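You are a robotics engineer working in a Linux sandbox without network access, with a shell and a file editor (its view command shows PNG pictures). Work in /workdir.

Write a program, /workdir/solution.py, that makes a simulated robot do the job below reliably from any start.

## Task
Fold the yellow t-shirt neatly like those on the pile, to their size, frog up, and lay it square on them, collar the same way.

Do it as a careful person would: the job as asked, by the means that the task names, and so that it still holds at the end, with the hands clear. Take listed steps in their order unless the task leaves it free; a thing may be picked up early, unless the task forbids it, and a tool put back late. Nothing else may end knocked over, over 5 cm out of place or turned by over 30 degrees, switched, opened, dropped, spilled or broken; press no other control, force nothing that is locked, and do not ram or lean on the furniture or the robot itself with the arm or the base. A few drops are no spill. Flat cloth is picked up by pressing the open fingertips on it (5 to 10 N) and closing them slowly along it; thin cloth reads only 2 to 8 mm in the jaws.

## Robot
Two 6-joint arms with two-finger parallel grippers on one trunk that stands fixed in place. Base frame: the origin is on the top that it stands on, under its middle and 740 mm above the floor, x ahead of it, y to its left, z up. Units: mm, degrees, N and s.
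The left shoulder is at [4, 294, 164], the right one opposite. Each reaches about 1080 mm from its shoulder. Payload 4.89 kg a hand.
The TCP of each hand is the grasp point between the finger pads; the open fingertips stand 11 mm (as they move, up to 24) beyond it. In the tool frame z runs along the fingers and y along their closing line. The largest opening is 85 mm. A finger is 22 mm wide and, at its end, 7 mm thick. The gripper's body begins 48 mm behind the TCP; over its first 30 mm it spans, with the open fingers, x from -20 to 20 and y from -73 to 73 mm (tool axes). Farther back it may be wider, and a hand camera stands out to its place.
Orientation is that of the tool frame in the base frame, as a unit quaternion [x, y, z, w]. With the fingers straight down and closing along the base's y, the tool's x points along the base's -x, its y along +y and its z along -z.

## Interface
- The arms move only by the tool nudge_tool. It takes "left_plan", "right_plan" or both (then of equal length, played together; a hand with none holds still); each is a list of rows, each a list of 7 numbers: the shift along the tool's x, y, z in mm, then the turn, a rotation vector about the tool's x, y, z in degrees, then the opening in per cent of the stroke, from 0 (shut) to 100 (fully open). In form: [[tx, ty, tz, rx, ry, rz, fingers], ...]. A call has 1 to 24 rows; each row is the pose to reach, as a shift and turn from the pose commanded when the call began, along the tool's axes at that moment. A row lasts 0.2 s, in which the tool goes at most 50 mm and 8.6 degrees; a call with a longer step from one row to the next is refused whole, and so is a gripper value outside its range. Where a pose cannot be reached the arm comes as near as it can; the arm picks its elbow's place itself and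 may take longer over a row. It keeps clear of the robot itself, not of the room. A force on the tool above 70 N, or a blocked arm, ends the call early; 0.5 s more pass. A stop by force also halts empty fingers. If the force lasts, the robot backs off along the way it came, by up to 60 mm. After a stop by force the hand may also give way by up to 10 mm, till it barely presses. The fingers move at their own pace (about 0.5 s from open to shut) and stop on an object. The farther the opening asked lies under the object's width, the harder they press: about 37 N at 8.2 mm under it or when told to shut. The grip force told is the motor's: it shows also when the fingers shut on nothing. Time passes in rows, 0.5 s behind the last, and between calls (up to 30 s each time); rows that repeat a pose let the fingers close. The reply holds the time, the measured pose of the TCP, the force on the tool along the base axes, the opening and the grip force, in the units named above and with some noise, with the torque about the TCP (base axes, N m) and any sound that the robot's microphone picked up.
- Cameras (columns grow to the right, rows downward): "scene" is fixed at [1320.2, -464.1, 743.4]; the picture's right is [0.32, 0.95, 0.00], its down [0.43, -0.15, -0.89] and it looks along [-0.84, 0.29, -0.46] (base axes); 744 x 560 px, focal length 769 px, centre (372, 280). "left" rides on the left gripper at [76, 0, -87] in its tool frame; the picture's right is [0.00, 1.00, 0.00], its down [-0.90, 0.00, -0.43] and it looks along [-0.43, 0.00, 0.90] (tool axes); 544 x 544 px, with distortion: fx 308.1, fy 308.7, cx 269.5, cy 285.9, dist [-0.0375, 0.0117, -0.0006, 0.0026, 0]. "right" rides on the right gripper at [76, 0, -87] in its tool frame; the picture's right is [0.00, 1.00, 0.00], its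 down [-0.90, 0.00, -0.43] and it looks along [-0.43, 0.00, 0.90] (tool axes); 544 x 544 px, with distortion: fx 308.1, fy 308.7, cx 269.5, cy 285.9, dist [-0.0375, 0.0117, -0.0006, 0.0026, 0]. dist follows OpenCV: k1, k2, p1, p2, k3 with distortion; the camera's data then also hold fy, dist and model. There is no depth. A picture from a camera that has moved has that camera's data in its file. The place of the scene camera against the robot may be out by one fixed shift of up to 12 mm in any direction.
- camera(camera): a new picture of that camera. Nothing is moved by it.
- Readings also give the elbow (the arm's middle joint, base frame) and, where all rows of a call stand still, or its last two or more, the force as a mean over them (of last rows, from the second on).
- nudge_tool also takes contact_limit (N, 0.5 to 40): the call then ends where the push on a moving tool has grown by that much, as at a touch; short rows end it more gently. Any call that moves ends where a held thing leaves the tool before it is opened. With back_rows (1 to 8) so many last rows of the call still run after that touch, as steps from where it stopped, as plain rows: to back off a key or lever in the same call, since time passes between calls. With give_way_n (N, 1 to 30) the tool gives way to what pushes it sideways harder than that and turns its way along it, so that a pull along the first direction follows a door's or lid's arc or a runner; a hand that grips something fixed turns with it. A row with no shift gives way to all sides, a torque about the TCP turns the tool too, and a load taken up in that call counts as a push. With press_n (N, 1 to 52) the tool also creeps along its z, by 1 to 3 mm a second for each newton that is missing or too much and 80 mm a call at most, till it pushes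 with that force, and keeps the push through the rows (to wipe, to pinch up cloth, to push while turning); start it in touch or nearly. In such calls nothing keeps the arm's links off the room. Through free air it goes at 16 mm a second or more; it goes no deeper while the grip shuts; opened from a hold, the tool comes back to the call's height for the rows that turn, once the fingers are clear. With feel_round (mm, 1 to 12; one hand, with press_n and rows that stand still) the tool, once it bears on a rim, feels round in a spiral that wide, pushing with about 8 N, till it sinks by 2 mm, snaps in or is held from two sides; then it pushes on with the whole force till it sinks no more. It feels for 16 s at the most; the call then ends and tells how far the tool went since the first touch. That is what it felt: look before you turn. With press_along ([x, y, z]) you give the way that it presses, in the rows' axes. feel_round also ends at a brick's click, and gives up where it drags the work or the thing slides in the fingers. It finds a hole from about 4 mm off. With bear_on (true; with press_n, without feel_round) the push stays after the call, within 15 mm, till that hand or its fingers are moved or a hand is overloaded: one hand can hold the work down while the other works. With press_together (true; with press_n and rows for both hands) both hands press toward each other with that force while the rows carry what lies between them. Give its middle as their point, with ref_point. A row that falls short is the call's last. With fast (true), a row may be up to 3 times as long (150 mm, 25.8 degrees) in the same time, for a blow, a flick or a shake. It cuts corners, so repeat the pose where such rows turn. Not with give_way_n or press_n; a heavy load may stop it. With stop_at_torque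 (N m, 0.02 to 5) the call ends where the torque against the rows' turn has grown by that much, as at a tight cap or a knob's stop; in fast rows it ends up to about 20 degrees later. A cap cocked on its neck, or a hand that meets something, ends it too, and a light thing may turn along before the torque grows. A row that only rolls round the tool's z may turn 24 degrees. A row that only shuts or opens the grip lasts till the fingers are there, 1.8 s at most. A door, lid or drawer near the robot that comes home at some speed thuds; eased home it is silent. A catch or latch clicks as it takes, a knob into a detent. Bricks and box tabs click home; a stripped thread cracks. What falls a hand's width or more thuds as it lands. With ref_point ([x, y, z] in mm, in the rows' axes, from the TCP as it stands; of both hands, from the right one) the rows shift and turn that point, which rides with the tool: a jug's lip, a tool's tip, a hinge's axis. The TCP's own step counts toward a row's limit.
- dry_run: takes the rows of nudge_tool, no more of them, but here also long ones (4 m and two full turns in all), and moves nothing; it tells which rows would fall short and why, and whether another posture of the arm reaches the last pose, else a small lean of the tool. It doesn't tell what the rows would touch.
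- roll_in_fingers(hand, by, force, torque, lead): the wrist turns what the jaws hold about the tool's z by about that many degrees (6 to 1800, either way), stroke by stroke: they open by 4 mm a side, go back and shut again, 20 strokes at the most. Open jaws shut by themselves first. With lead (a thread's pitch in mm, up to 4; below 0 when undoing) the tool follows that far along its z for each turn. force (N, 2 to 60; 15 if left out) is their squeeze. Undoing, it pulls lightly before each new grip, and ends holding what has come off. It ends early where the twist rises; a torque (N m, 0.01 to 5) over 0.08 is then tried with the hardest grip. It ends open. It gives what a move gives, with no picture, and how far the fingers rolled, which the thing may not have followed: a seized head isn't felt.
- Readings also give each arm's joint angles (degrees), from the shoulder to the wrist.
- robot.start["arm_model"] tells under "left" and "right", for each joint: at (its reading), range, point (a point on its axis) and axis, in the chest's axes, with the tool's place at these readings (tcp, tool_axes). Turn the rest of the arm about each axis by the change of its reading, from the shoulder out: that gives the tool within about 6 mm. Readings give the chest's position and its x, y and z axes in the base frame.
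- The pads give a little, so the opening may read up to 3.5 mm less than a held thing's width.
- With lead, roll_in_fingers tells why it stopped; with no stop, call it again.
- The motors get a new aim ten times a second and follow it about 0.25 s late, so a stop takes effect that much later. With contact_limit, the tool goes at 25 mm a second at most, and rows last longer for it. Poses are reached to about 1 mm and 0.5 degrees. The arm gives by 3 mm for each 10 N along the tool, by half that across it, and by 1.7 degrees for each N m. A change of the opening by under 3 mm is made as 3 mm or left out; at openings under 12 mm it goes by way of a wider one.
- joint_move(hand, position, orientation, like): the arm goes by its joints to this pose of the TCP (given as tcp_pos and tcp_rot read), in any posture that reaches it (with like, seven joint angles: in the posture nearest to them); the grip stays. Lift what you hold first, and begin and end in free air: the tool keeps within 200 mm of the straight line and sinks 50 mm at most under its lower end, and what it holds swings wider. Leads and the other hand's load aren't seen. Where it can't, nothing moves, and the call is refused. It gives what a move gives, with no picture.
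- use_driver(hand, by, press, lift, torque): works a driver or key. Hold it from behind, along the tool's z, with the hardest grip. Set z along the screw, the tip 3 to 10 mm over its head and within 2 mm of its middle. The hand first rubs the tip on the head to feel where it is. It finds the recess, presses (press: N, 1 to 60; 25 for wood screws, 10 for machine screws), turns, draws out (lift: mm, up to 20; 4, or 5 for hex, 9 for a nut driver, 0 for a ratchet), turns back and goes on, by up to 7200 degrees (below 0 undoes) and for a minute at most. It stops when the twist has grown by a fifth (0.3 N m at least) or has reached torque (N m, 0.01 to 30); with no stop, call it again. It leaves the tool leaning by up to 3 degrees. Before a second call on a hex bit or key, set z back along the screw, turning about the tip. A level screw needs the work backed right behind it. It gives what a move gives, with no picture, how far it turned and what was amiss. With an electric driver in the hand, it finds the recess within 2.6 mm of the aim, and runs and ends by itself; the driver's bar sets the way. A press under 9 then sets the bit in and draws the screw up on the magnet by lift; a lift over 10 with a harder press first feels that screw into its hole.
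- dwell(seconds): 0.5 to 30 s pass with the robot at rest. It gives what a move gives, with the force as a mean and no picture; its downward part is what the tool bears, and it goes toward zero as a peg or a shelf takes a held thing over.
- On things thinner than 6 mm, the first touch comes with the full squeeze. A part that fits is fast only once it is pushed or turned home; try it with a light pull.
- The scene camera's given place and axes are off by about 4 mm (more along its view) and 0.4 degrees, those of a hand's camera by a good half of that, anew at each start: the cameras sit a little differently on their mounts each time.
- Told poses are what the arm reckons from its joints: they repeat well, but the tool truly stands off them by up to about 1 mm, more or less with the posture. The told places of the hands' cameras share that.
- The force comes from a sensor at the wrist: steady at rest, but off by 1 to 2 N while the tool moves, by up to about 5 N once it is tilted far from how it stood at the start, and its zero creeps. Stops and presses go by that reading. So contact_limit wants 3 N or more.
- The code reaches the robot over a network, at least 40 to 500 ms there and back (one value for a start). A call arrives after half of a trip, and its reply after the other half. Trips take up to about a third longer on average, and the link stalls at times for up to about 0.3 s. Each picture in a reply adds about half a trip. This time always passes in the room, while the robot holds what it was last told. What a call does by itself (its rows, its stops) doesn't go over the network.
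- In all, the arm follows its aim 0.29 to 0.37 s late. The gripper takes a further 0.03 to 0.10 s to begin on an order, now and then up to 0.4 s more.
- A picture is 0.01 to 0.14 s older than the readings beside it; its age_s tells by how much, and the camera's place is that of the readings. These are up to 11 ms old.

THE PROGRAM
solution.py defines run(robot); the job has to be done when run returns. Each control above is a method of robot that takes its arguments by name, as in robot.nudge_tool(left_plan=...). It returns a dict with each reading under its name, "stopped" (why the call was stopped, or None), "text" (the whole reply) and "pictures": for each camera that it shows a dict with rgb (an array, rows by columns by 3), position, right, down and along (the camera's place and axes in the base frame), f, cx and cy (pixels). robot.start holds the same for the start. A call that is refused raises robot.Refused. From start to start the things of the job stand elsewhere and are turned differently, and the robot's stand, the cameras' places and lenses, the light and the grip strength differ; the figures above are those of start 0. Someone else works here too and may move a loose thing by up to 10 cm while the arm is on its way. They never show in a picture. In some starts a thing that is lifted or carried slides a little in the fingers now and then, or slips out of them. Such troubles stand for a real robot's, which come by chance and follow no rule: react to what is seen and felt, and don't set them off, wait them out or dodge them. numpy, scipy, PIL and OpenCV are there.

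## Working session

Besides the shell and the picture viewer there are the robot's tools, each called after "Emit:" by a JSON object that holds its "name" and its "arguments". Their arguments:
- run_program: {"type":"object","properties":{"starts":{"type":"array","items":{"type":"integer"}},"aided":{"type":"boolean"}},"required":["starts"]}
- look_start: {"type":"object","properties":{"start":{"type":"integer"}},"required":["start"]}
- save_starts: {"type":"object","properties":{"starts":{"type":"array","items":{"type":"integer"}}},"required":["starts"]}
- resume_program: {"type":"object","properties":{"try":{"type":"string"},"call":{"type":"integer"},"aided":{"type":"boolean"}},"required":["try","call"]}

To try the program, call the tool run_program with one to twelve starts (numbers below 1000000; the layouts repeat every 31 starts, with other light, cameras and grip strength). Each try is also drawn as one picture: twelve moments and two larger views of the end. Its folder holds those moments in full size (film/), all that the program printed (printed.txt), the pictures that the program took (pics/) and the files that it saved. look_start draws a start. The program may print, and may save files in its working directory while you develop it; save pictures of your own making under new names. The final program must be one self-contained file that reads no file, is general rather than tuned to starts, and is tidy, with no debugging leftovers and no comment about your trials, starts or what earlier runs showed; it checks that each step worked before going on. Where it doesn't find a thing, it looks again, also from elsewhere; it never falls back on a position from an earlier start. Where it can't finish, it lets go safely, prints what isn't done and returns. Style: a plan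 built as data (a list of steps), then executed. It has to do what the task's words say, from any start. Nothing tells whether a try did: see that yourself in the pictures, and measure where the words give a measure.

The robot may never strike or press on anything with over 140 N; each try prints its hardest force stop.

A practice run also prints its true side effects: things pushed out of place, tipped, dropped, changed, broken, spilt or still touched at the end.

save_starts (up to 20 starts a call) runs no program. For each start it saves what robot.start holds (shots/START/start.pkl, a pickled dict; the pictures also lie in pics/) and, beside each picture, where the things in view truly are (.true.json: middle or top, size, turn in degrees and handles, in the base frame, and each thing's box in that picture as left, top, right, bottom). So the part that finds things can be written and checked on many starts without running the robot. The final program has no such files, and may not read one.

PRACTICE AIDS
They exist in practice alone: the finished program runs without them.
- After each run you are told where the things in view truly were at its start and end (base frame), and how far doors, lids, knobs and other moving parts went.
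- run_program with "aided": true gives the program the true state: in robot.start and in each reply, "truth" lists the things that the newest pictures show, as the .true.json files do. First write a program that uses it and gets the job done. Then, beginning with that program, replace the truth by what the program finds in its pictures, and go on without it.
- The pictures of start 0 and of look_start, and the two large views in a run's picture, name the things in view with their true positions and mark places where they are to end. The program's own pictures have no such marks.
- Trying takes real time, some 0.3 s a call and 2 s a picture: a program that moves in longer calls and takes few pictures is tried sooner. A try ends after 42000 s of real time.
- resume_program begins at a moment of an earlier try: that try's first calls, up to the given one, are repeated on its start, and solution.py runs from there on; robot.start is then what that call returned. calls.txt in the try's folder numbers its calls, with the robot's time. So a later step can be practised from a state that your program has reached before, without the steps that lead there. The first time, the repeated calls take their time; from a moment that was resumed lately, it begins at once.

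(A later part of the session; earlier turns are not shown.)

```bash
cd /workdir; ls; ls dev; wc -l solution.py dev/core.py dev/vision.py dev/handle.py dev/job.py dev/plan.py; cmp solution.py dev/final_026.py && echo same
```

```text
dev
mk.sh
montage.py
pics
runs
shots
solution.py
start0
view
body.py
brief.py
clean.py
collar.py
core.py
crop.py
devwrap.py
dry.py
dry2.py
dry3.py
dry4.py
dry5.py
e1.py
e2.py
e3.py
e4.py
e5.py
e6.py
e7.py
ends.py
fake.py
final_025.py
final_026.py
gate.py
grips.py
handle.py
job.py
job8.py
keys.py
kin.py
laid.py
ld.py
lib0.py
main.py
main_plain.py
main_redo.py
masks.py
neck.py
neck2.py
nudge.py
onpile.py
packets.py
pk.py
plan.py
r1.py
r2.py
r3.py
rx.py
seq.py
show.py
side26.py
smoke.py
states.py
steps.py
t.py
tr.py
vis0.py
vision.py
why.py
wrinkle.py
zoom.py
  1466 solution.py
   376 dev/core.py
   314 dev/vision.py
   133 dev/handle.py
   594 dev/job.py
    69 dev/plan.py
  2952 total
same
```

```bash
cd /workdir; cat dev/job.py
```

```text
# ---------------------------------------------------------------- the job

def note(*text):
    pass


PACKET_LENGTH = 234.0  # a shirt that measures this on the table comes to the pile's length when it is turned over
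STATION = 60.0         # the laid shirt is measured and drawn this far ahead of its middle and behind it
DRAG_LAG = 6.0         # a fingertip slides this far before the shirt follows it
LAST_START = 700.0     # after so many seconds the shirt is not spread anew
TIME_LIMIT = 1000.0    # and after so many no step is tried again
IDLE = {hand: Way(np.array([400.0, 420 * SIDE[hand], 260.0]), 0.0, STROKE, slack=30) for hand in HANDS}


def eye_over(xy, height, tilt=12.0):
    """The hand's pose that puts its camera over a place."""
    return Way(at(xy, height) - tool_axes(0.0, (tilt, 0.0))[0] @ [76, 0, -87 - TIP], 0.0, STROKE, (tilt, 0.0), slack=15)


class Job:
    def __init__(self, robot):
        self.arms = Arms(robot)
        self.pile = self.view = self.shirt = self.body = self.top_view = self.travel = None
        self.edge = 550.0
        self.side = 1.0
        self.moves = []
        self.misses = self.weak_pinches = self.strokes = 0
        self.off_middle = self.lead = 0.0
        self.laid = False

    def leeway(self):
        """How much of their allowance the checks grant: none at first, all of it when there is no time to start over."""
        return np.clip(1 - (LAST_START - self.arms.time()) / 220, 0, 1)

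    # ---- looking

    @property
    def near(self):
        """The hand on the free side of the table."""
        return HANDS[int(self.side > 0)]

    @property
    def far(self):
        """The hand on the pile's side."""
        return HANDS[int(self.side < 0)]

    def parking(self):
        x, y = self.pile.middle
        return {self.near: eye_over((440, -150 * self.side), 665),
                self.far: eye_over((np.clip(x + 20, 290, 440), self.side * np.clip(abs(y), 270, 320)), 520)}

    def survey(self):
        for x, y in ((400, 240), (300, 260), (470, 180)):
            self.arms.travel({hand: [eye_over((x, y * SIDE[hand]), 560)] for hand in HANDS})
            pictures = [self.arms.picture(hand) for hand in HANDS]
            piles = [pile for pile in map(find_pile, pictures) if pile]
            if piles:
                self.pile = piles[0]
                self.side = np.sign(self.pile.middle[1])
                views = [TopView(picture, 4.0) for picture in pictures]
                self.edge = min(view.far_edge() for view in views)
                if not any(view.shows_floor_beyond(self.edge) for view in views):
                    self.arms.space.front = self.edge + 85
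                self.arms.space.side[self.near] += 70
                note("pile", self.pile, "edge", self.edge, self.arms.space)
                return

    def knows_pile(self):
        return self.pile is not None

    def off_pile(self, view):
        """The largest piece of cloth beside the pile."""
        corners = self.pile.corners(10)
        shape = np.concatenate([view.shifted(corners, z) for z in (0, PILE_HEIGHT + 25 * self.laid)])
        beside = view.cloth & ~paint(cv2.convexHull(shape.astype(np.float32))[:, 0])
        return next(iter(pieces(ndimage.binary_opening(beside, iterations=2), 4000)), None)

    def look(self):
        if self.pile is None:
            return
        poses = self.parking()
        self.arms.travel({hand: [pose] for hand, pose in poses.items()})
        picture = self.arms.picture(self.far)
        if self.laid:
            self.top_view = TopView(picture, PILE_HEIGHT + 16)
            if self.laid_print():
                self.follow_pile()
        else:
            self.pile = find_pile(picture) or self.pile
        self.view = TopView(self.arms.picture(self.near), 4.0)
        for elsewhere in ((250, 0), (500, -250 * self.side), None):
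            self.shirt = self.off_pile(self.view)
            if not elsewhere or (self.laid if self.shirt is None else self.view.shows_all_of(self.shirt)):
                break
            x, y = elsewhere if self.shirt is None else GRID[grow(self.shirt, 5) & ~self.view.seen].mean(0)
            eye = np.clip(x + 60, 280, 620), -self.side * np.clip(-self.side * y, 0, 300)
            self.arms.travel({self.near: [eye_over(eye, 480)], self.far: [poses[self.far]]})
            self.view.add(TopView(self.arms.picture(self.near), 4.0))
        if self.shirt is None and not self.laid:
            raise Setback("the shirt is not in sight")

    def beside_pile(self):
        return self.shirt is not None and area(self.shirt) > 15000

    def face_up(self):
        return area(self.view.frog & self.shirt) > 150

    def rim(self):
        """The shirt's outline, along and across its body."""
        return self.body.local(outline(self.shirt)).T

    # ---- room on the table

    def place_for(self, half, angle, spread, x_wanted):
        """The pose near this heading in which a shape lies best on the free table.

        The shape is given by half its outline: along, across, and how far each point must stay from the table's far edge."""
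        along, aside, margin = np.r_[half, np.multiply(half, [1, -1, 1])].T
        options = []
        middles = np.stack(np.meshgrid(np.arange(250, 500, 5), -self.side * np.arange(0, 320, 10)), -1).reshape(-1, 1, 2)
        for turn in np.arange(-spread, spread + 1, 5):
            points = middles + Box(np.zeros(2), angle + turn, 0, 0).point(along, aside)
            x, y = points[..., 0], np.abs(points[..., 1])
            over = [33 - self.pile.distance(points), 2 * (x + margin - self.edge), (x + margin + 16 - self.edge) / 3,
                    (y - 420) / 2, (200 - np.hypot(x - 60, y - 420)) / 2, (150 - np.hypot(x, y)) / 2]
            cost = sum(np.maximum(part, 0).max(1) ** 2 for part in over) + 0.5 * turn ** 2
            cost += 0.01 * middles[:, 0, 1] ** 2 + 0.03 * (middles[:, 0, 0] - x_wanted) ** 2
            options.append((cost.min(), middles[cost.argmin(), 0].astype(float), angle + turn))
        _, middle, angle = min(options, key=lambda option: option[0])
        note("place", middle, angle)
        return middle, direction(angle)

    def folding_heading(self):
        """The collar's heading for folding: away from that of the pile, since the shirt is turned over onto it."""
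        return 0.0 if abs(wrap(self.pile.angle)) > 90 else 180.0

    def places(self, axis, spot, turn_over=False):
        """Places for the spread shirt that the hands can turn it to from this axis, those nearest to the folding heading first.

        A spot on either side of it needs room, too. Yields the shirt's middle, the direction of its collar and the hands' turn."""
        shape = np.c_[np.r_[SHIRT - [SHIRT_LENGTH / 2, 0], [spot]], [20, 20, 20, -60, -60, 10, -8, -60]]
        collars = [(self.folding_heading(), 25), (90 * self.side, 15), (-90 * self.side, 15), (self.folding_heading() + 180, 25)]
        for collar, spread in collars[:3 + turn_over]:
            middle, toward = self.place_for(shape, collar, spread, 410)
            turn = wrap(heading(toward) - heading(axis) + 180 * turn_over)
            if abs(turn) < 135:
                yield middle, toward, turn

    # ---- carrying

    def easiest(self, choices, hands=HANDS):
        """The first of these sets of grips that the arms can take with ease, or else the best: its strain, hands and paths."""
        best = np.inf, (), {}
        for grips in choices:
            room, order, paths = assign(grips, IDLE, hands, self.arms.space)
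            if room > -22:
                strain = round(max(-3 - room, 0) + max(pinch_lean(paths, self.arms.space) - PINCH_LEAN, 0))
                note("choice strain", strain)
                best = min(best, (strain, order, paths), key=lambda option: option[0])
                if strain <= 2:
                    break
        return best

    def reach_for(self, choices, hands=HANDS):
        """Goes to the easiest of these sets of grips; returns its hands and the routes from there."""
        _, hands, paths = self.easiest(choices, hands)
        if not hands:
            raise Setback("the arms cannot reach a carry")
        note("take", {h: (paths[h][1].tip[:2], round(paths[h][1].yaw)) for h in hands})
        self.arms.travel({hand: path[:2] for hand, path in paths.items()})
        return hands, {hand: path[2:] for hand, path in paths.items()}

    def check_hold(self, hands):
        if not all(self.arms.holds(hand) for hand in hands):
            raise Setback("a pinch came up empty")

    def take(self, choices, hands=HANDS, force=PRESS):
        """Reaches for a set of grips and pinches the cloth there; returns the routes."""
        hands, routes = self.reach_for(choices, hands)
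        self.arms.pinch(hands, force)
        self.check_hold(hands)
        return routes

    def let_go(self):
        """Brings what the hands may hold down over the free table, opens them and raises them."""
        ways = {hand: self.arms.here(hand) for hand in HANDS}
        carrying = [hand for hand, way in ways.items() if way.opening < 10 and way.tip[2] > 90]
        shift = np.zeros(3)
        if carrying:
            x, y, _ = np.mean([ways[hand].tip for hand in carrying], 0)
            shift[:2] = np.clip(x, 350, self.edge - 150) - x, -self.side * np.clip(-self.side * y, 0, 280) - y
        plans = []
        for share in ([1, 1, 0], [1, 0, 0], [0, 0, 0]):
            paths = {}
            for hand, way in ways.items():
                over = way = replace(way, slack=45 * (way.tip[2] > 90))
                if hand in carrying:
                    over = replace(way, tip=way.tip + shift * share)
                    way = replace(over, tip=at(over.tip, 90))
                opened = replace(way, opening=max(way.opening, 50))
                paths[hand] = [over, way, opened, replace(opened, tip=at(way.tip, max(way.tip[2], 150)), lean=(0.0, 0.0), slack=45)]
            plans.append(self.arms.plan(paths))
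        self.arms.send(max(plans, key=lambda plan: min(plan[1], -5))[0])

    # ---- spreading

    def on_table(self, margin=4.0):
        """The part of the shirt that the fingers can be pressed on."""
        return self.shirt & (GRID[..., 0] < self.edge - margin)

    def grips_at(self, tips):
        return [Grip(*tip_grip(self.on_table(), tip)) for tip in tips]

    def single_grips(self):
        """Where one hand may pick the shirt up, the best places first: by its tips, or else by its top."""
        if self.laid and not self.beside_pile():
            return [Grip(self.pile.middle + [ahead, -aside * self.side], 45.0 * self.side, top=PILE_HEIGHT + 25)
                    for ahead, aside in ((0, 40), (40, 20), (-30, 30), (0, 0))]
        mask = self.on_table()
        rim, points = outline(mask), GRID[mask]
        if self.laid:
            far = self.pile.distance(rim)
        elif self.moves in (["one"], ["off"]):
            far = -rim @ self.travel
        else:
            far = np.linalg.norm(rim - points.mean(0), axis=1)
        grips = [Grip(*tip_grip(mask, tip), top=10) for tip in spaced(rim[np.argsort(-far)], 70, 5)]
        return grips + [Grip(points[depth_map(mask)[mask].argmax()], 90.0, top=20)]

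    def lay_by_one(self, grips):
        """Hangs the shirt from one pinch and lays it out long; after a miss another grip comes first."""
        middle, travel = self.place_for([[-270, 70, 20], [-170, 135, 20], [0, 110, 20], [200, 0, 30]], -90 * self.side, 30, 400)
        first, hands = self.misses % len(grips), HANDS if self.laid or self.misses else [self.near]
        self.misses += 1

        def laid_out(grip):
            turn = np.clip(wrap(heading(travel) - grip.closing + 90, 180), -45, 45)
            return [replace(grip, route=laying(grip.spot, middle + 200 * travel, travel, 460, turn, -10, 300 if self.laid else 110))]

        self.arms.move(self.take(map(laid_out, grips[first:] + grips[:first]), hands))
        self.misses, self.laid, self.travel = 0, False, travel

    def lay_by_two(self, tips, choices, length, widest=0.0):
        """Hangs the shirt between two of its tips, draws it taut and lays it down; a choice is (end, travel, turn)."""
        grips = self.grips_at(tips)
        routes = self.take(together(grips, laying((grips[0].spot + grips[1].spot) / 2, end, travel, length, turn, 40))
                           for end, travel, turn in choices)
        self.travel = unit((routes["left"][-1].tip - routes["left"][3].tip)[:2])
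        line = routes["left"][3].tip - routes["right"][3].tip
        span, outward = np.linalg.norm(line), unit(line)
        if widest > span + 12:
            taut = {hand: replace(route[3], tip=route[3].tip + SIDE[hand] * outward * (widest - span) / 2)
                    for hand, route in routes.items()}
            self.arms.move({hand: route[:4] + [taut[hand]] for hand, route in routes.items()}, upto=4)
            self.check_hold(HANDS)
            stretch = self.arms.plan({hand: [replace(way, lean=self.arms.pose[hand].lean, slack=9, speed=5)]
                                      for hand, way in taut.items()})
            if stretch[1] > LEAST_ROOM:
                self.arms.play(stretch, contact_limit=3.5)
            gained = np.linalg.norm(self.arms.pose["left"].tip - self.arms.pose["right"].tip) - 4 - span
            note("span", span, "gained", gained)
            routes = {hand: [replace(way, tip=way.tip + SIDE[hand] * outward * gained / 2) for way in route[4:]]
                      for hand, route in routes.items()}
        self.arms.move(routes)

    def lay_by_ends(self, tips):
        """Lays the shirt out by the two ends of its length, which opens it."""
        middle, travel = self.place_for([[165, 220, 40], [60, 200, 30], [0, 145, 30], [-80, 145, 30], [-165, 145, 30]], 0.0, 20, 430)
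        turn = wrap(heading(across(travel)) - heading(tips[0] - tips[1]), 180)
        turns = [turn, wrap(turn + 180)][:1 + (abs(turn) > 50)]
        self.lay_by_two(tips, [(middle + 165 * travel, travel, turn) for turn in turns], 335, 430)

    def lay_by_top(self, tips, hem, length, widest=0.0):
        """Lays the shirt face down by two upper tips that lie so far above its hem, which lets the hem fall straight."""
        axis = across(unit(tips[0] - tips[1]))
        fingers = length - 165, max(widest, np.linalg.norm(tips[0] - tips[1])) / 2 + 10
        places = self.places(axis * np.sign(axis @ (tips[0] - hem)), fingers, self.face_up())
        self.lay_by_two(tips, ((middle + (length - 200) * toward, toward, turn) for middle, toward, turn in places), length + 30, widest)

    def lay_by_sleeves(self, tips):
        self.lay_by_top(tips[:2], tips[2], 305, 430)

    def upper_tips(self, body, cuffs):
        """On each side of a body its shoulder, or else its cuff where that is asked for and shows."""
        rim = outline(self.on_table())
        along, aside = body.local(rim).T
        return [rim[np.where(cuffs & (out > body.width / 2 + 22) & (along > -10),
< truncated lines 290-327 >
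...ing_heading())) < 135
                return "hem" if near_enough else "turn", self.lay_by_hem, hem
            if last == "ends" or last == "sleeves" and not twice:
                return "sleeves", self.lay_by_sleeves, sleeve_tips(self.on_table(), self.travel)
            if last not in ("sleeves", "dropped") and np.linalg.norm(ends[0] - ends[1]) > 320:
                return "ends", self.lay_by_ends, ends
        return "one", self.lay_by_one, self.single_grips()

    def spread(self):
        name, move, hold = self.next_move()
        note("MOVE", name)
        self.moves = [] if name in ("one", "off") else self.moves
        self.moves.append("dropped")
        move(hold)
        self.moves[-1] = name

    def lies_flat(self):
        if self.laid or self.moves[-1] not in ("hem", "turn") or self.face_up():
            return False
        body, off = find_body(self.shirt)
        if body is None or abs(wrap(body.angle - self.folding_heading())) > 45:
            return False
        self.body = aimed_at_collar(body, self.shirt)
        if self.body is None:
            note("no collar")
            return False
        aside = self.rim()[1]
        farthest = body.point(np.array([-1, -1, 1, 1]) * (body.length / 2 - 18), np.array([140, -140, 70, -70]))[:, 0].max()
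        note("flat?", body, "off %.1f" % off, "sleeves", aside.min(), aside.max())
        full_size = min(body.length - 421, body.width - 297, np.ptp(self.sides(-195, -150)) - 287) > -7 * self.leeway()
        return full_size and off < 12 and min(aside.max(), -aside.min()) > 175 and farthest < self.edge + 10

    # ---- folding

    def edge_fold(self, outside, inward, crease, loss, rest, brushed=120.0, **pinch):
        """The grip that takes an edge, met on the way in from outside, turns it over a crease and brushes it down."""
        grip, held = edge_grip(self.shirt, outside, inward, **pinch)
        depth = max((crease - held) @ inward, 12.0)
        end = held + inward * (2 * depth - loss)
        brush = sweeping(end - inward * min(depth - loss - 8, brushed), end + inward * 42, 1.3 * rest + 6)
        return replace(grip, route=folding(grip, end, rest) + brush)

    def overhang(self, sign):
        """How far the shirt stands out beyond the line of this side's fold, from the hem to the shoulder."""
        along, aside = self.rim()
        stations = np.arange(along.min() + 20, along.max() - 35, 20)
        return np.array([np.max(sign * aside[np.abs(along - a) < 11], initial=0) for a in stations]) - FOLDED_WIDTH / 2

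    def in_place(self):
        """Whether the body still lies at full length near where it was spread."""
        along, aside = self.rim()
        ends = along[np.abs(aside) < 70]
        return len(ends) > 0 and -22 < np.ptp(ends) - SHIRT_LENGTH < 34 and abs(ends.min() + ends.max()) / 2 < 35

    def side_grips(self, sign, eased=(0.0, 0.0)):
        """The grips that fold a side in near the hem and those that do so at the sleeve, where it still stands out."""
        body, half = self.body, FOLDED_WIDTH / 2
        inward = -sign * across(direction(body.angle))
        along, aside = self.rim()
        out = sign * aside - half
        lower, upper = [], []
        if out[along < -130].max() > 25:
            hem = along[(out > 0) & (out < 50)].min()
            lower = [self.edge_fold(body.point(hem + up, sign * 200), inward, body.point(0.0, sign * (half - 11 + eased[0])), 0.0, 6.0)
                     for up in (30, 50, 70) if out[np.abs(along - hem - up) < 8].max() > 25]
        if out[along > 20].max() > 25:
            cuff = np.where(along > 20, out + 0.4 * along, 0).argmax()
            sleeve = min(along[cuff], body.length / 2 - (105 if out[cuff] > 114 else 122))
            upper = [self.edge_fold(body.point(sleeve, sign * 280), inward, body.point(0.0, sign * (half - 2 + eased[1])), 0.0,
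                                    6.0 + 6 * (sign < 0), least=6.0)]
        return lower, upper

    def fold_in(self, lower, upper):
        """Folds a side in with both hands, or else part by part."""
        self.moves = []
        self.arms.move(self.take([*itertools.product(lower, upper), *zip(upper + lower)]))

    def fold_first_side(self):
        """Folds in the side by the pile, and draws the shirt that way if its other side lies too near the robot."""
        lower, upper = self.side_grips(1)
        free_corner = self.side_grips(-1)[0][:1]
        if lower and upper and free_corner and self.easiest([free_corner])[0] > 8:
            note("PULL")
            shift = 50 * across(direction(self.body.angle))
            lower, upper = ([drawing(grip, shift) for grip in grips] for grips in (lower, upper))
        self.fold_in(lower, upper)

    def fold_second_side(self):
        """Folds in the free side, making up for part of what the first side lies too far in or out."""
        first = np.clip(self.overhang(1), -16, 16)
        self.fold_in(*self.side_grips(-1, (-0.6 * first[:6].mean(), -0.6 * first[-8:].mean())))

    def side_is_in(self, sign):
        overhang = self.overhang(sign)
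        note("profile", sign, overhang.round())
        return self.in_place() and np.abs(overhang + 1).max() < 29 + 6 * self.leeway()

    def first_side_folded(self):
        """Whether the side by the pile is in; follows the shirt if it has moved sideways."""
        moved = self.sides(-190, -120)[1] + self.body.width / 2
        note("moved", moved)
        if abs(moved) > 15:
            body = replace(self.body, middle=self.body.point(0.0, moved))
            self.body = aimed_at_collar(body, self.shirt) or body
        return self.side_is_in(1)

    def both_sides_folded(self):
        return self.side_is_in(1) and self.side_is_in(-1)

    def sides(self, first, last):
        """Where the shirt's two sides run, across the body, between two places along it."""
        along, aside = self.rim()
        within = (along > first) & (along < last)
        return np.median(aside[within & (aside > 30)]), np.median(aside[within & (aside < -30)])

    def fold_half(self):
        """Folds the hem up, aiming its middle at the middle between the shoulders."""
        body, along = self.body, self.rim()[0]
        sides = self.sides(along.min() + 15, along.min() + 55)
        astray = np.mean(self.sides(along.max() - 130, along.max() - 55)) - np.mean(sides)
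        inward = direction(body.angle + np.clip(np.degrees(astray / 350), -4, 4))
        crease = body.point(along.max() - FOLDED_LENGTH - 16)
        note("hem sides", sides, astray)
        self.arms.move(self.take(
            [self.edge_fold(body.point(along.min() - 20, side - sign * inset), inward, crease, 20.0, 16.0, 55.0,
                            least=least, top=8.0) for side, sign in zip(sides, (1, -1))]
            for least, inset in ((6.0, 20), (6.0, 28), (12.0, 14), (18.0, 20), (28.0, 20), (28.0, 30))))

    def packet_ends(self):
        """Where the fold and the collar of the halved shirt lie along the body."""
        along = self.rim()[0]
        return np.median(along[along < along.min() + 18]), along.max()

    def halved(self):
        """Whether the shirt lies folded in half with its hem flat; follows it if it has turned on the table."""
        packet = least_box(self.shirt, self.body.angle)
        if packet.length < 280 and abs(packet.angle - self.body.angle) > 4:
            self.body = replace(self.body, middle=packet.point((packet.length - self.body.length) / 2), angle=packet.angle)
        fold, neck = self.packet_ends()
        widths = FOLDED_WIDTH + self.overhang(1) + self.overhang(-1)
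        rough = roughness(self.view, self.body, (neck - 150, neck - 95), (-72, 72))
        note("halved", fold, neck, widths.round(), "%.3f" % rough, packet, self.body)
        off_size = max(abs(neck - fold - 242) - 20, widths.max() - 210, 166 - np.median(widths))
        return off_size < 8 * self.leeway() and rough < 0.04 * (1 + self.leeway())

    # ---- onto the pile

    def lay_on_pile(self):
        body, inward = self.body, -direction(self.body.angle)
        fold, neck = self.packet_ends()
        middle = self.off_middle = np.mean(self.sides(fold + 25, neck - 45))
        self.lead = (neck - fold - PACKET_LENGTH) / 2
        opening = min(np.clip(2 * (neck - fold) - body.length + 14, 56, 74) + 9 * self.weak_pinches, 82)
        grips, held = zip(*(edge_grip(self.on_table(-2), body.point(neck + 20, middle + sign * 66), inward, 6.0, 6.0, opening, 6.0)
                            for sign in (1, -1)))
        pinched = body.local(np.mean(held, 0))[0] + opening / 4
        length, flap = pinched - fold - 12, neck - pinched - 8
        note("packet", fold, neck, middle, length, opening)
        routes = self.take((together(grips, turning_over((grips[0].spot + grips[1].spot) / 2, inward, length, flap - short,
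                                                         self.pile.point((fold - neck) / 2 - 5 + ahead), direction(self.pile.angle)))
                            for ahead, short in ((0, 0), (0, 18), (0, 36), (18, 18), (0, 54), (30, 18), (-6, 54))), force=10.0)
        if min(map(self.arms.width, HANDS)) < 5.5 - self.weak_pinches:
            self.weak_pinches += 1
            raise Setback("a pinch missed some of the layers")
        self.laid, self.weak_pinches, self.strokes = True, 0, 0
        self.arms.move(routes)

    def stack(self):
        """The pile with what lies on it."""
        return min(pieces(self.top_view.cloth, 20000), key=lambda piece: np.linalg.norm(GRID[piece].mean(0) - self.pile.middle))

    def follow_pile(self):
        """Takes the pile to have slid along under the shirt if bare table shows where it stood."""
        stack = self.stack()
        marks = self.pile.point(np.array([80, 80, -100, -100, -80, -80]), np.array([87, -87, 70, -70, 87, -87]))
        bare = -sample(depth_map(stack), self.top_view.shifted(marks, PILE_HEIGHT - 8)).min()
        note("bare", bare)
        if bare > 6:
            box = least_box(stack, self.pile.angle)
            self.pile = replace(self.pile, middle=box.middle, angle=box.angle)

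    def laid_print(self):
        """The folded shirt that the frog on top of the pile belongs to."""
        return find_laid(self.top_view, self.pile)

    def curled(self):
        """Whether the collar end stands up or lies turned back."""
        scores = [roughness(self.top_view, self.laid_print(), (27, 80), aside) for aside in ((-72, 0), (0, 72))]
        note("rough %.3f %.3f" % tuple(scores))
        return max(scores) > 0.08

    def drooping(self):
        """Whether the collar hangs over the pile's edge or is tucked under."""
        along, aside = self.laid_print().local(outline(self.stack())).T
        return along[np.abs(aside) < 75].max() < 94

    def wrinkled(self):
        """Whether a wrinkle takes up part of the frog."""
        return area(frogs_on(self.top_view, self.pile)[0]) < (0.93 - 0.05 * self.leeway()) * FROG_AREA

    def sticks_out(self):
        """Whether a corner of the cloth stands out from one of the sides."""
        along, aside = self.pile.local(outline(self.stack())).T
        sides = [sign * aside[(np.abs(along) < 85) & (sign * aside > 40)] for sign in (1, -1)]
        return any(side.max() - np.median(side) > 14 for side in sides)

    def offsets(self):
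        """How far the laid shirt lies ahead of its place, its left edge ahead of that, and its collar end and fold to the left.

        A longer shirt's frog must lead that of the pile. Sideways, this is the mean of what the frog and the outline tell."""
        laid = self.laid_print()
        along, aside = self.pile.local(outline(self.stack())).T
        slant = np.clip(wrap(laid.angle - self.pile.angle) + eye_slant(self.top_view, laid), -15, 15)
        offsets = [self.pile.local(laid.middle)[0] - self.lead, -np.radians(slant) * FOLDED_WIDTH / 2]
        for station in (STATION, -STATION):
            near = aside[np.abs(along - station) < 20]
            offsets.append((self.pile.local(laid.point(station, -self.off_middle))[1] + near.max() + near.min()) / 2)
        note("offsets", np.round(offsets))
        return offsets

    def on_pile(self, margin=70.0):
        """Whether the shirt lies frog up on the pile, collar the same way, with all of it within a margin of the edges."""
        laid = self.laid and not self.beside_pile() and self.laid_print()
        if not laid:
            return False
        shift, turn = self.pile.local(laid.middle), wrap(laid.angle - self.pile.angle)
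        beyond = self.pile.distance(outline(self.stack())).max()
        note("on pile", shift, turn, beyond, area(frogs_on(self.top_view, self.pile)[0]))
        return max(np.abs(shift).max(), beyond) < margin and abs(turn) < 4 + 0.3 * margin

    def lies_neat(self):
        """Whether the shirt lies smooth and square on the pile; the more strokes it has had, the less exactly it need lie."""
        play = min(10 + 2 * self.strokes, 16)
        return (self.on_pile(20.0) and not (self.curled() or self.drooping() or self.wrinkled() or self.sticks_out())
                and np.abs(self.offsets()).max() < play)

    def worth_stroking(self):
        """Whether what is amiss on the pile is something that strokes can mend."""
        return self.on_pile(55.0) and (self.curled() or np.abs(self.offsets()).max() > 7)

    def stroke(self, lines, height):
        """Strokes from place to place on the pile, with both hands at once where they have room."""
        strokes = [stroking(self.pile.point(*start), self.pile.point(*end), PILE_HEIGHT + height, self.pile.angle) for start, end in lines]
        note("stroke", np.round(lines).tolist(), height)
        at_once = assign(strokes, IDLE, HANDS, self.arms.space)[0] > 5
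        for group in [strokes] if at_once else [[stroke] for stroke in strokes]:
            self.arms.move(self.reach_for([group])[1])

    def drag(self, ahead, skew, front, back):
        """Draws the shirt back from these offsets with two fingertips, at the end that has to lead."""
        at_collar = abs(front) - 2 * ahead > abs(back)
        station, left = (STATION, front) if at_collar else (-STATION, back)
        lines = []
        for aside in (55.0, -55.0):
            place = np.array([station - 5, aside])
            offset = np.array([ahead + skew * aside / (FOLDED_WIDTH / 2), left])
            lines.append((place + offset, place - DRAG_LAG * unit(offset) * (np.linalg.norm(offset) > 6)))
        self.stroke(lines, 11 if at_collar else 14)

    def smooth(self):
        """Strokes the collar end flat if it is curled, or else draws the shirt square onto the pile."""
        ahead, skew, front, back = self.offsets()
        self.strokes += 1
        if self.curled():
            self.stroke([((ahead + 55, front + aside), (ahead + 122, front + aside)) for aside in (60, -60)],
                        12 if self.strokes == 1 else 9)
        else:
            self.drag(ahead, skew, front, back)
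```

```bash
cd /workdir; sed -n 280,335p dev/job.py; cat dev/plan.py; cat /tmp/col.py; grep -n "def aimed_at_collar" -A32 dev/vision.py
```

```text
        self.lay_by_two(tips, ((middle + (length - 200) * toward, toward, turn) for middle, toward, turn in places), length + 30, widest)

    def lay_by_sleeves(self, tips):
        self.lay_by_top(tips[:2], tips[2], 305, 430)

    def upper_tips(self, body, cuffs):
        """On each side of a body its shoulder, or else its cuff where that is asked for and shows."""
        rim = outline(self.on_table())
        along, aside = body.local(rim).T
        return [rim[np.where(cuffs & (out > body.width / 2 + 22) & (along > -10),
                             900 + out - 0.4 * along, along + 0.55 * out - 400 * (out < 110)).argmax()] for out in (-aside, aside)]

    def lay_by_shoulders(self, body):
        tips = self.upper_tips(body, cuffs=False)
        self.lay_by_top(tips, body.middle, body.local(np.mean(tips, 0))[0] + body.length / 2 - 14)

    def lay_by_hem(self, hem):
        """Lays the shirt out by its hem, which lets the shoulders and sleeves fall straight."""
        dangling_sleeve = 200.0, 190.0
        places = self.places(across(unit(hem[1] - hem[0])), dangling_sleeve)
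        self.lay_by_two(hem, ((middle - 216 * toward, -toward, turn) for middle, toward, turn in places), 425, 255)

    def corners_toward(self, angle):
        """The shirt's two outermost corners on one side, with the cloth to the left of their line."""
        rim = outline(self.on_table())
        return [rim[(rim @ direction(angle + turn)).argmax()] for turn in (-45, 45)]

    def next_move(self):
        """The move that brings the shirt, as it lies now, nearest to lying flat, and what to take it by."""
        if self.laid:
            return "off", self.lay_by_one, self.single_grips()
        if 0 < len(self.moves) < 9 and self.moves != ["off"] and self.moves[-2:] != ["dropped"] * 2:
            last, twice = self.moves[-1], self.moves[-2:] == self.moves[-1:] * 2
            body, off = find_body(self.shirt)
            hem = find_hem(self.view, self.shirt) if last != "one" else None
            ends = farthest_pair(self.on_table())
            note("body", body, "off %.0f" % off, "hem", hem, "ends", ends, "face up", self.face_up())
            if last == "shoulders" or last == "sleeves" and not (hem or twice):
                trailing = self.corners_toward(heading(-self.travel))
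                hem = trailing if 240 < np.linalg.norm(trailing[0] - trailing[1]) < 330 else hem
            if last != "shoulders" and body and body.length > 370 and off < 20:
                if last in ("hem", "turn") and (twice or self.face_up() or body.width < 297):
                    if body.width < 292 or "shoulders" in self.moves[-3:]:
                        return "sleeves", self.lay_by_sleeves, self.upper_tips(body, cuffs=True) + [body.point(-body.length / 2)]
                    return "shoulders", self.lay_by_shoulders, body
                hem = self.corners_toward(body.angle + 180)
            if hem and not (twice and last in ("hem", "turn")):
                near_enough = abs(wrap(heading(hem[1] - hem[0]) + 90 - self.folding_heading())) < 135
                return "hem" if near_enough else "turn", self.lay_by_hem, hem
            if last == "ends" or last == "sleeves" and not twice:
                return "sleeves", self.lay_by_sleeves, sleeve_tips(self.on_table(), self.travel)
            if last not in ("sleeves", "dropped") and np.linalg.norm(ends[0] - ends[1]) > 320:
                return "ends", self.lay_by_ends, ends
        return "one", self.lay_by_one, self.single_grips()

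    def spread(self):


# ---------------------------------------------------------------- the plan

@dataclass
class Step:
    """Something to do, how to see that it is done, how often to try, and whether the shirt still lies fit for another try.

    A step that is only done at need is left out when the last look shows it done already."""
    name: str
    act: Callable
    done: Callable
    tries: int = 1
    fit_to_retry: Callable = lambda job: True
    at_need: bool = False


PLAN = [
    Step("find the pile", Job.survey, Job.knows_pile, 2),
    Step("spread the shirt face down", Job.spread, Job.lies_flat, 30, lambda job: job.misses < 7),
    Step("fold in the first side", Job.fold_first_side, Job.first_side_folded, 3, Job.in_place),
    Step("fold in the second side", Job.fold_second_side, Job.both_sides_folded, 3, Job.in_place),
    Step("fold the hem up to the shoulders", Job.fold_half, Job.halved, 3, Job.in_place),
    Step("turn the shirt over onto the pile", Job.lay_on_pile, Job.on_pile, 3, lambda job: not job.laid and job.halved()),
    Step("smooth and square it on the pile", Job.smooth, Job.lies_neat, 5, Job.worth_stroking, at_need=True),
]
START_OVER_AT = 1


def carry_out(job, step):
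    """Tries a step until a fresh look shows it done."""
    if step.at_need and step.done(job):
        return True
    for _ in range(step.tries):
        note("STEP", step.name)
        try:
            step.act(job)
            job.look()
        except Setback as setback:
            note("setback", setback)
            job.let_go()
            job.look()
        if step.done(job):
            return True
        if job.arms.time() > TIME_LIMIT or not step.fit_to_retry(job):
            break
    return False


def execute(job):
    """Goes through the plan, and spreads the shirt anew if a fold turns out badly; returns the steps that are not done."""
    index = 0
    try:
        while index < len(PLAN):
            if carry_out(job, PLAN[index]):
                index += 1
            elif index > START_OVER_AT and job.arms.time() < LAST_START:
                index = START_OVER_AT
            else:
                break
    except Setback as setback:
        print("Stopped: %s." % setback)
        job.let_go()
    return PLAN[index:]


def run(robot):
    left = execute(Job(robot))
    print("Not done: %s." % "; ".join(step.name for step in left) if left else "The shirt lies folded on the pile.")
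import sys,re; sys.path[:0]=['/tmp','/workdir/dev']
from fake import *
import seq
np.set_printoptions(precision=0,suppress=True,linewidth=250)
S=src('core.py','vision.py','handle.py','job.py')
num=lambda s:[float(x) for x in re.findall(r'-?\d+\.?\d*(?:e-?\d+)?',s.replace('np.float64',''))]
T={228:-10,229:-1,230:-15,231:6,234:3,235:-4,236:-7,237:-9,238:-11,240:-9,241:-6,242:-12,244:-23,245:-3,246:6,248:-9,249:31,250:21,265:-1,232:-15,239:-17,247:-2,264:-10}
ims=[];lab=[]
for d in sorted(glob.glob('runs/02[456]_*')):
    s=int(d.split('start')[1]); j=S.Job(Fake(s%31))
    P=[g for g in sorted(glob.glob(d+'/pics/*.png')) if '/000_' not in g and 'scene' not in g]
    pile=None
    for g in P[:6]: pile=pile or S.find_pile(load(g))
    j.pile=pile; j.side=np.sign(pile.middle[1]); last=None
    for g in seq.looks(d)[::-1]:
        j.view=S.TopView(load(g),4.0); j.laid=True; j.shirt=j.off_pile(j.view)
        if j.beside_pile(): last=g; break
    j.laid=False; j.shirt=j.off_pile(j.view)
    pk=S.least_box(j.shirt,j.folding_heading())
    along,aside=pk.local(S.outline(j.shirt)).T
    j.body=pk; mid=np.mean(j.sides(along.min()+25,along.max()-45)); top=np.mean(j.sides(along.max()-90,along.max()-45))
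    aside=aside-mid
    tips=[np.where((sg*aside>15)&(sg*aside<90),along+0.1*sg*aside,-999).argmax() for sg in (1,-1)]
    w=np.clip(along-(along.max()-22),0,None)
    print(s,os.path.basename(last)[:3],'len %.0f w %.0f'%(pk.length,pk.width),'tips',aside[tips],along[tips]-along.max(),'collar %.0f'%aside[tips].mean(),'top %.0f'%(top-mid),'truth',T.get(s),flush=True)
    A,B=np.meshgrid(np.arange(150,-150,-1.),np.arange(130,-130,-1.),indexing='ij')
    im=np.clip(j.view.pixels(pk.point(A,B))[0],0,255).astype('uint8')[:,:,::-1].copy()
    for t in tips: cv2.circle(im,(int(130-aside[t]-mid),int(150-along[t])),3,(255,0,0),-1)
    ims.append(im); lab.append('%d c%.0f t%s'%(s,aside[tips].mean(),T.get(s)))
montage(ims,'view/a.png',9,216,lab)
305:def aimed_at_collar(body, mask):
306-    """A body turned about its hem so that its middle line runs between the two tips of the collar; None unless both show."""
307-    rim = outline(mask)
308-    along, aside = body.local(rim).T
309-    left, right = (rim[np.where((sign * aside > 15) & (sign * aside < 90), along + 0.1 * sign * aside, 0).argmax()] for sign in (1, -1))
310-    if not 88 < np.linalg.norm(left - right) < 120:
311-        return None
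312-    hem = body.point(-body.length / 2)
313-    axis = unit((left + right) / 2 - hem)
314-    return replace(body, middle=hem + axis * body.length / 2, angle=heading(axis))
```

```bash
cd /workdir; cat dev/handle.py; cat dev/clean.py; cat dev/t.py; cat /tmp/ends26.py; ls runs | tail -5; ls runs/$(ls runs | tail -1) | head -20
```

```text
# ---------------------------------------------------------------- handling cloth

PRESS = 7.0
PINCH_LEAN = 20.0         # a hand that leans farther gathers the cloth badly
UNROLL_LEAN = 34.0        # a hand that leans farther over the pile drags the shirt along
RELEASE_LEAN = 58.0       # the hand leans this far to lay a turned-over edge down flat


@dataclass
class Grip:
    """One hand's part in a carry: where it pinches, the heading of its closing line, and where it goes from there.

    The yaws of the route count from the yaw of the pinch."""
    spot: np.ndarray
    closing: float
    route: list = ()
    top: float = 7.0
    opening: float = OPENING
    lean: tuple = (0.0, 0.0)

    def path(self, yaw):
        """Two waypoints down to the cloth, then the route."""
        down = [Way(at(self.spot, self.top + rise), yaw, self.opening, self.lean, 45.0, self.opening > 0) for rise in (60, 0)]
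        return down + [replace(way, yaw=way.yaw + yaw) for way in self.route]


def edge_grip(mask, outside, inward, least=4.5, tilt=5.0, opening=OPENING, top=5.0):
    """A grip across the edge that is met on the way in from outside, and the place of the cloth under its inner finger."""
    outer = first_footing(mask, outside, inward, least)
    inner = outer + inward * (opening + FINGER)
    return Grip((outer + inner) / 2, heading(inward), (), top, opening, -tilt * inward), inner


def assign(grips, idle, hands, space):
    """Picks the hands and yaws that suit these grips best; returns the arms' room, those hands and the paths of both."""
    options = []
    for order in itertools.permutations(hands, len(grips)):
        for yaws in itertools.product(*([wrap(grip.closing - 90), wrap(grip.closing + 90)] for grip in grips)):
            paths = {hand: grip.path(yaw) for hand, grip, yaw in zip(order, grips, yaws)}
            count = len(paths[order[0]])
            paths = {hand: paths.get(hand, [idle[hand]] * count) for hand in HANDS}
            poses, cost = choose_leans(refine(paths)[0], space)
            options.append((cost + 0.5 * max(np.abs(yaws)), poses, order, paths))
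    _, poses, order, paths = min(options, key=lambda option: option[0])
    return room_along(poses, space).min(), order, paths


def pinch_lean(paths, space):
    """How far the hands must lean to get down to the cloth."""
    poses = choose_leans(refine({hand: path[:2] for hand, path in paths.items()})[0], space)[0]
    return max(path[1].level * np.linalg.norm(poses[hand][-1, 5:] - path[1].lean) for hand, path in paths.items())


def span_between(grips):
    """The length of cloth that is left between two pinches."""
    line = grips[0].spot - grips[1].spot
    return np.linalg.norm(line) - sum(grip.opening / 4 * abs(direction(grip.closing) @ unit(line)) for grip in grips)


def together(grips, route):
    """Two grips that keep the cloth between them taut while their middle follows a route."""
    angle, span = heading(grips[0].spot - grips[1].spot), span_between(grips)
    return [replace(grip, route=[replace(way, tip=way.tip + at(direction(angle + way.yaw), 0) * sign * span / 2) for way in route])
            for grip, sign in zip(grips, (1, -1))]


def hoisting(start, end, height, turn, clear):
    """The route that lifts cloth straight up to a clear height and hangs it up, turned, over another place."""
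    return [Way(at(start, clear), 0.0, 0.0)] + [
        Way(at(start + share * (end - start), clear + (height - clear) * min(1.6 * share, 1)), share * turn, 0.0)
        for share in (0.3, 0.65, 1.0)]


def releasing(end, rest, travel, turn, lean):
    """The route that puts a pinch down at this height, opens it and draws the fingers out along the way it travelled."""
    away = end + travel * (10 + 0.75 * lean)
    return [Way(at(end, rest), turn, 0.0, travel * lean), Way(at(end, rest), turn, 26.0, travel * lean),
            Way(at(away, rest + 20), turn, 26.0, travel * lean), Way(at(away, rest + 75), turn, 26.0, travel * lean * 0.6)]


def laying(start, end, travel, length, turn, drag, clear=110.0):
    """The route that hangs cloth of this length up, lays it down so that it trails behind a place, and lets go."""
    first = end - travel * (length + drag)
    return hoisting(start, first, length + 25, turn, clear) + [
        Way(at(first + travel * 45, length - 20), turn, 0.0),
        Way(at(end - travel * 55, 40), turn, 0.0)] + releasing(end, 5.0, travel, turn, 0.0)


def folding(grip, end, rest):
    """The route that folds a pinched spot over to a place and lets it go at this height."""
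    radius, inward = np.linalg.norm(end - grip.spot) / 2, unit(end - grip.spot)
    route = [Way(at(grip.spot + inward * radius * far, radius * high + rest * far / 2 + 4), 0.0, 0.0,
                 inward * RELEASE_LEAN * part + np.multiply(grip.lean, 1 - part))
             for far, high, part in ((0.3, 0.7, 0.25), (1.0, 0.85, 0.6), (1.7, 0.5, 0.9))]
    return route + releasing(end, rest, inward, 0.0, RELEASE_LEAN)


def drawing(grip, shift):
    """A folding grip that first draws the whole shirt along by a shift; the lift itself takes up part of that."""
    lifted = Way(at(grip.spot + shift - 20 * unit(shift), 60), 0.0, 0.0, grip.lean, speed=20)
    return replace(grip, route=[lifted] + [replace(way, tip=way.tip + at(shift, 0)) for way in grip.route[1:]])


def sweeping(start, end, height):
    """The route that brushes down what stands up between two places, with the fingers trailing."""
    lean = 0.6 * RELEASE_LEAN * unit(end - start)
    return [Way(at(place, height + rise), 0.0, 26.0, lean, speed=speed)
            for place, rise, speed in ((start, 50, ROW_MM), (start, 0, ROW_MM), (end, 0, 30), (end, 65, ROW_MM))]


def turning_over(start, inward, length, flap, foot, travel):
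    """The route that hangs a folded shirt up by its open end, stands its fold on the pile and lays it down from there.

    The opened fingers then go on low, and the trailing one unrolls the flap that they held."""
    turn = wrap(heading(travel) - heading(inward))
    lifted, hung = start + inward * length * 0.8, length + PILE_HEIGHT
    route = [Way(at(start + inward * 15, 45), 0.0, 0.0, speed=25),
             Way(at(start + inward * 55, length * 0.75), 0.0, 0.0, speed=30),
             Way(at(lifted, hung + 35), 0.0, 0.0, speed=30),
             Way(at((lifted + foot) / 2, hung + 45), turn / 2, 0.0, speed=32),
             Way(at(foot - travel * 10, hung + 35), turn, 0.0, speed=22),
             Way(at(foot, hung + 2), turn, 0.0, speed=15)]
    down = [(0.35 * length, 0.8 * length + 4, 0, 25), (0.75 * length, 0.42 * length + 9, 0, 25), (length, 15, 0, 20),
            (length + 10, 15, 34, 20), (length + flap + 40, 12, 34, 17), (length + flap + 44, 80, 34, 30)]
    return route + [Way(at(foot + travel * far, PILE_HEIGHT + high), turn, opening, slack=UNROLL_LEAN if high < 20 else MOST_LEAN,
                        speed=speed) for far, high, opening, speed in down]


def stroking(start, end, height, closing):
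    """The grip that strokes from one place to another with the shut fingers."""
    return Grip(start, closing, [Way(at(end, height), 0.0, 0.0, speed=12), Way(at(end, height + 70), 0.0, 0.0, speed=25)], height, 0.0)
"""Builds the final solution.py: the sources without the note(...) calls."""
import re, sys, ast
head = '''"""Folds a crumpled t-shirt like those on the pile and lays it square on them, frog up, collar the same way.

The shirt is hung up and laid out until it lies flat and face down, its sides are folded in, its hem is folded up,
and it is turned over onto the pile and stroked square. After every move the hand cameras check the result.
Lengths are in mm, angles in degrees; places are in the base frame unless a box's own axes are named.
"""
'''
text = "".join(open('/workdir/dev/' + f).read() for f in ("core.py", "vision.py", "handle.py", "job.py", "plan.py"))
text = text.replace('def note(*text):\n    pass\n\n\n', '')
text = re.sub(r'(?m)^ *note\(.*\)\n', '', text)
assert 'note(' not in text
text = text.replace('        except Setback as setback:\n            job.let_go()', '        except Setback:\n            job.let_go()')
text = head + text
ast.parse(text)
open(sys.argv[1] if len(sys.argv) > 1 else '/workdir/solution.py', 'w').write(text)
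import sys; sys.path.insert(0,'/workdir/dev')
from fake import *
from why import why
np.set_printoptions(precision=0,suppress=True,linewidth=250)
S=src("core.py","vision.py","handle.py","job.py")
out=[]; V_='-v' in sys.argv; args=[a for a in sys.argv[1:] if a.isdigit()]
S.note=lambda *a: out.append(' '.join(map(str,a)))
def play(self,plan,**o):
    rows,room,c=plan
    if room<0: out.append('ROOM %.0f %s %s'%(room,o,{h:r[-1,:4] for h,r in rows.items()})+(why(S,rows,self.space) if V_ else ''))
    if '-l' in sys.argv: out.append('\n   '+' '.join(f'{h[0]}{r[-1]}' for h,r in rows.items()))
    e=self.send(rows,**o)
    if e: out.append('STOP '+e)
S.Arms.play=play
oa=S.assign
def assign(*a):
    r=oa(*a); out.append('r%.0f'%r[0])
    if r[0]<0 and V_:
        out.append(why(S,S.choose_leans(S.refine(r[2])[0],a[3])[0],a[3]))
    return r
S.assign=assign
opl=S.pinch_lean
def pl(*a):
    r=opl(*a)
    if r>10: out.append('L%.0f'%r)
    return r
S.pinch_lean=pl
orf=S.Job.reach_for
def rf(*a):
    r=orf(*a)
    if len(r[0])==1: out.append('near' if r[0][0]==a[0].near else 'FAR')
    return r
S.Job.reach_for=rf
class V: pass
for n,(p,sh,edge) in layouts().items():
    if p is None or (args and str(n) not in args): continue
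    out.clear(); f=Fake(n); j=S.Job(f); t0=time.time()
    j.arms.move({h:[S.eye_over((400,240*S.SIDE[h]),560)] for h in S.HANDS})
    j.pile=S.Box(np.array(p[:2],float),p[2],214,182); j.side=np.sign(p[1]); j.edge=edge; j.arms.space.side[j.near]+=70
    if j.side<0: j.arms.space.front=788
    def park(name): j.arms.travel({h:[w] for h,w in j.parking().items()}); out.append('| '+name)
    pf=j.place_for; last=[]
    def place(*a):
        r=pf(*a); last[:]=r[0],S.heading(r[1]); return r
    j.place_for=place
    full=lambda b: S.paint(S.shirt_points(b,np.r_[S.SHIRT,S.SHIRT[::-1]*[1,-1]]))
    def T(f,*a):
        try: f(*a)
        except S.Setback as e: out.append('SETBACK '+str(e))
    park('one'); j.shirt=S.paint(np.array(sh['corners'])[:,:2]); rim=S.outline(j.shirt)
    T(j.lay_by_one,j.single_grips())
    park('ends'); b=S.Box(last[0],last[1],0,0); j.shirt=S.paint(b.point(np.array([-195,-100,215,-100]),np.array([0,80,0,-80])))
    T(j.lay_by_ends,S.farthest_pair(j.shirt))
    def pose():
        a,b=[j.arms.pose[h].tip[:2] for h in S.HANDS]; return (a+b)/2,j.travel
    hem=lambda b:[b.point(-b.length/2,151),b.point(-b.length/2,-151)]
    short=lambda b:S.paint(b.point(np.array([-165,100,135,175,175,135,100,-165]),np.array([151,151,230,230,-230,-230,-151,-151])))
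    b=S.Box(last[0],last[1],330,302); up=(n%2==1)!=('-u' in sys.argv); late='-late' in sys.argv
    j.face_up=lambda:up
    if late: j.shirt=short(b)
    else:
        m=1 if '-m' in sys.argv else -1
        j.shirt=S.paint(b.point(np.array([175,175,-40,-45,-160,-150,-70,175]),m*np.array([235,-235,-70,-100,-90,30,150,235])))
        park('sleeves'); T(j.lay_by_sleeves,S.sleeve_tips(j.shirt,j.travel)); m,t=pose(); up=False
        b=S.Box(m-t*(165+12),S.heading(t),330,302); j.shirt=short(b); out.append('->%.0f'%b.angle)
    for k in range(5):
        park('hem'); T(j.lay_by_hem,hem(b)); m,t=pose(); b=S.Box(m-t*228,S.heading(-t),428,302); j.shirt=full(b); out.append('->%.0f'%b.angle)
        if up:
            park('top'); T(j.lay_by_shoulders,b); m,t=pose(); up=False
            b=S.Box(m-t*(365-214),S.heading(t),428,302); j.shirt=full(b); out.append('->%.0f'%b.angle)
        elif abs(S.wrap(b.angle-j.folding_heading()))<45: break
    park('SIDES %s %.0f'%(b.middle,b.angle))
    j.body=b; j.shirt=full(b); T(j.fold_first_side)
    if 'PULL' in out: b=S.replace(b,middle=b.point(0.,45.)); j.body=b
    j.shirt=full(b)&(b.local(S.GRID)[...,1]<91); park(''); T(j.fold_second_side); park('half')
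    j.shirt=S.paint(S.Box(b.middle,b.angle,420,180).corners()); T(j.fold_half); park('pile')
    j.shirt=S.paint(S.Box(b.point(92.),b.angle,240,180).corners()); j.arms.width=lambda h:6.
    T(j.lay_on_pile); park('uncurl'); j.offsets=lambda:[-5.,0.,0.,0.]; j.curled=lambda:True
    T(j.smooth); j.curled=lambda:False
    for o in ([-20.,0.,0.,0.],[25.,0.,0.,0.],[0.,-15.,5.,-20.]): park('drag'); j.offsets=lambda:o; T(j.smooth)
    park('off'); j.shirt=None; j.laid=True; del j.face_up; T(j.spread); park('')
    print(n,np.array(p),edge,'t=%.0f'%(f.o['t']),' '.join(o for o in out if not o.startswith(('span','strip','packet','take','face','place','hem sides','MOVE','lags','stroke','choice strain 0'))),flush=True)
import glob,numpy as np,subprocess,sys
E={240:((305,190),(188,191,43),(294,189,94)),241:((247,-270),(354,-261,52),(259,-267,-82)),242:((406,248),(299,262,47),(400,252,89)),
244:((442,203),(335,237,48),(421,209,84)),245:((462,229),(358,235,47),(451,222,88)),246:((264,-246),(373,-246,44),(281,-239,-93)),
247:((278,-317),(370,-283,46),(279,-314,-69)),248:((313,297),(223,245,43),(299,287,125)),249:((153,-200),(268,-169,43),(163,-188,-90)),
250:((312,-332),(413,-345,50),(317,-333,-109)),264:((206,-212),(300,-263,45),(216,-214,-113)),265:((260,-214),(364,-191,44),(271,-212,-77))}
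args=[]
for s,(m,n,p) in E.items():
    a=np.radians(p[2]+90); R=np.array([[np.cos(a),np.sin(a)],[-np.sin(a),np.cos(a)]])
    M=(np.array(m)-p[:2])@R.T; N=(np.array(n[:2])-p[:2])@R.T
    print(s,'middle',M.round(),'neck',N.round(),n[2],'angle %.1f'%np.degrees(np.arctan2(*(N-M)[::-1])))
    far='left' if p[1]>0 else 'right'
    g=sorted(glob.glob(f'runs/026_start{s}/pics/*_{far}.png'))[-1]
    args.append(f'{g}:{p[0]}:{p[1]}:{p[2]+90}:52')
subprocess.run(['python3','dev/onpile.py','4']+args)
026_start248
026_start249
026_start250
026_start264
026_start265
calls.txt
film
film.png
log.txt
pics
printed.txt
solution.py
```

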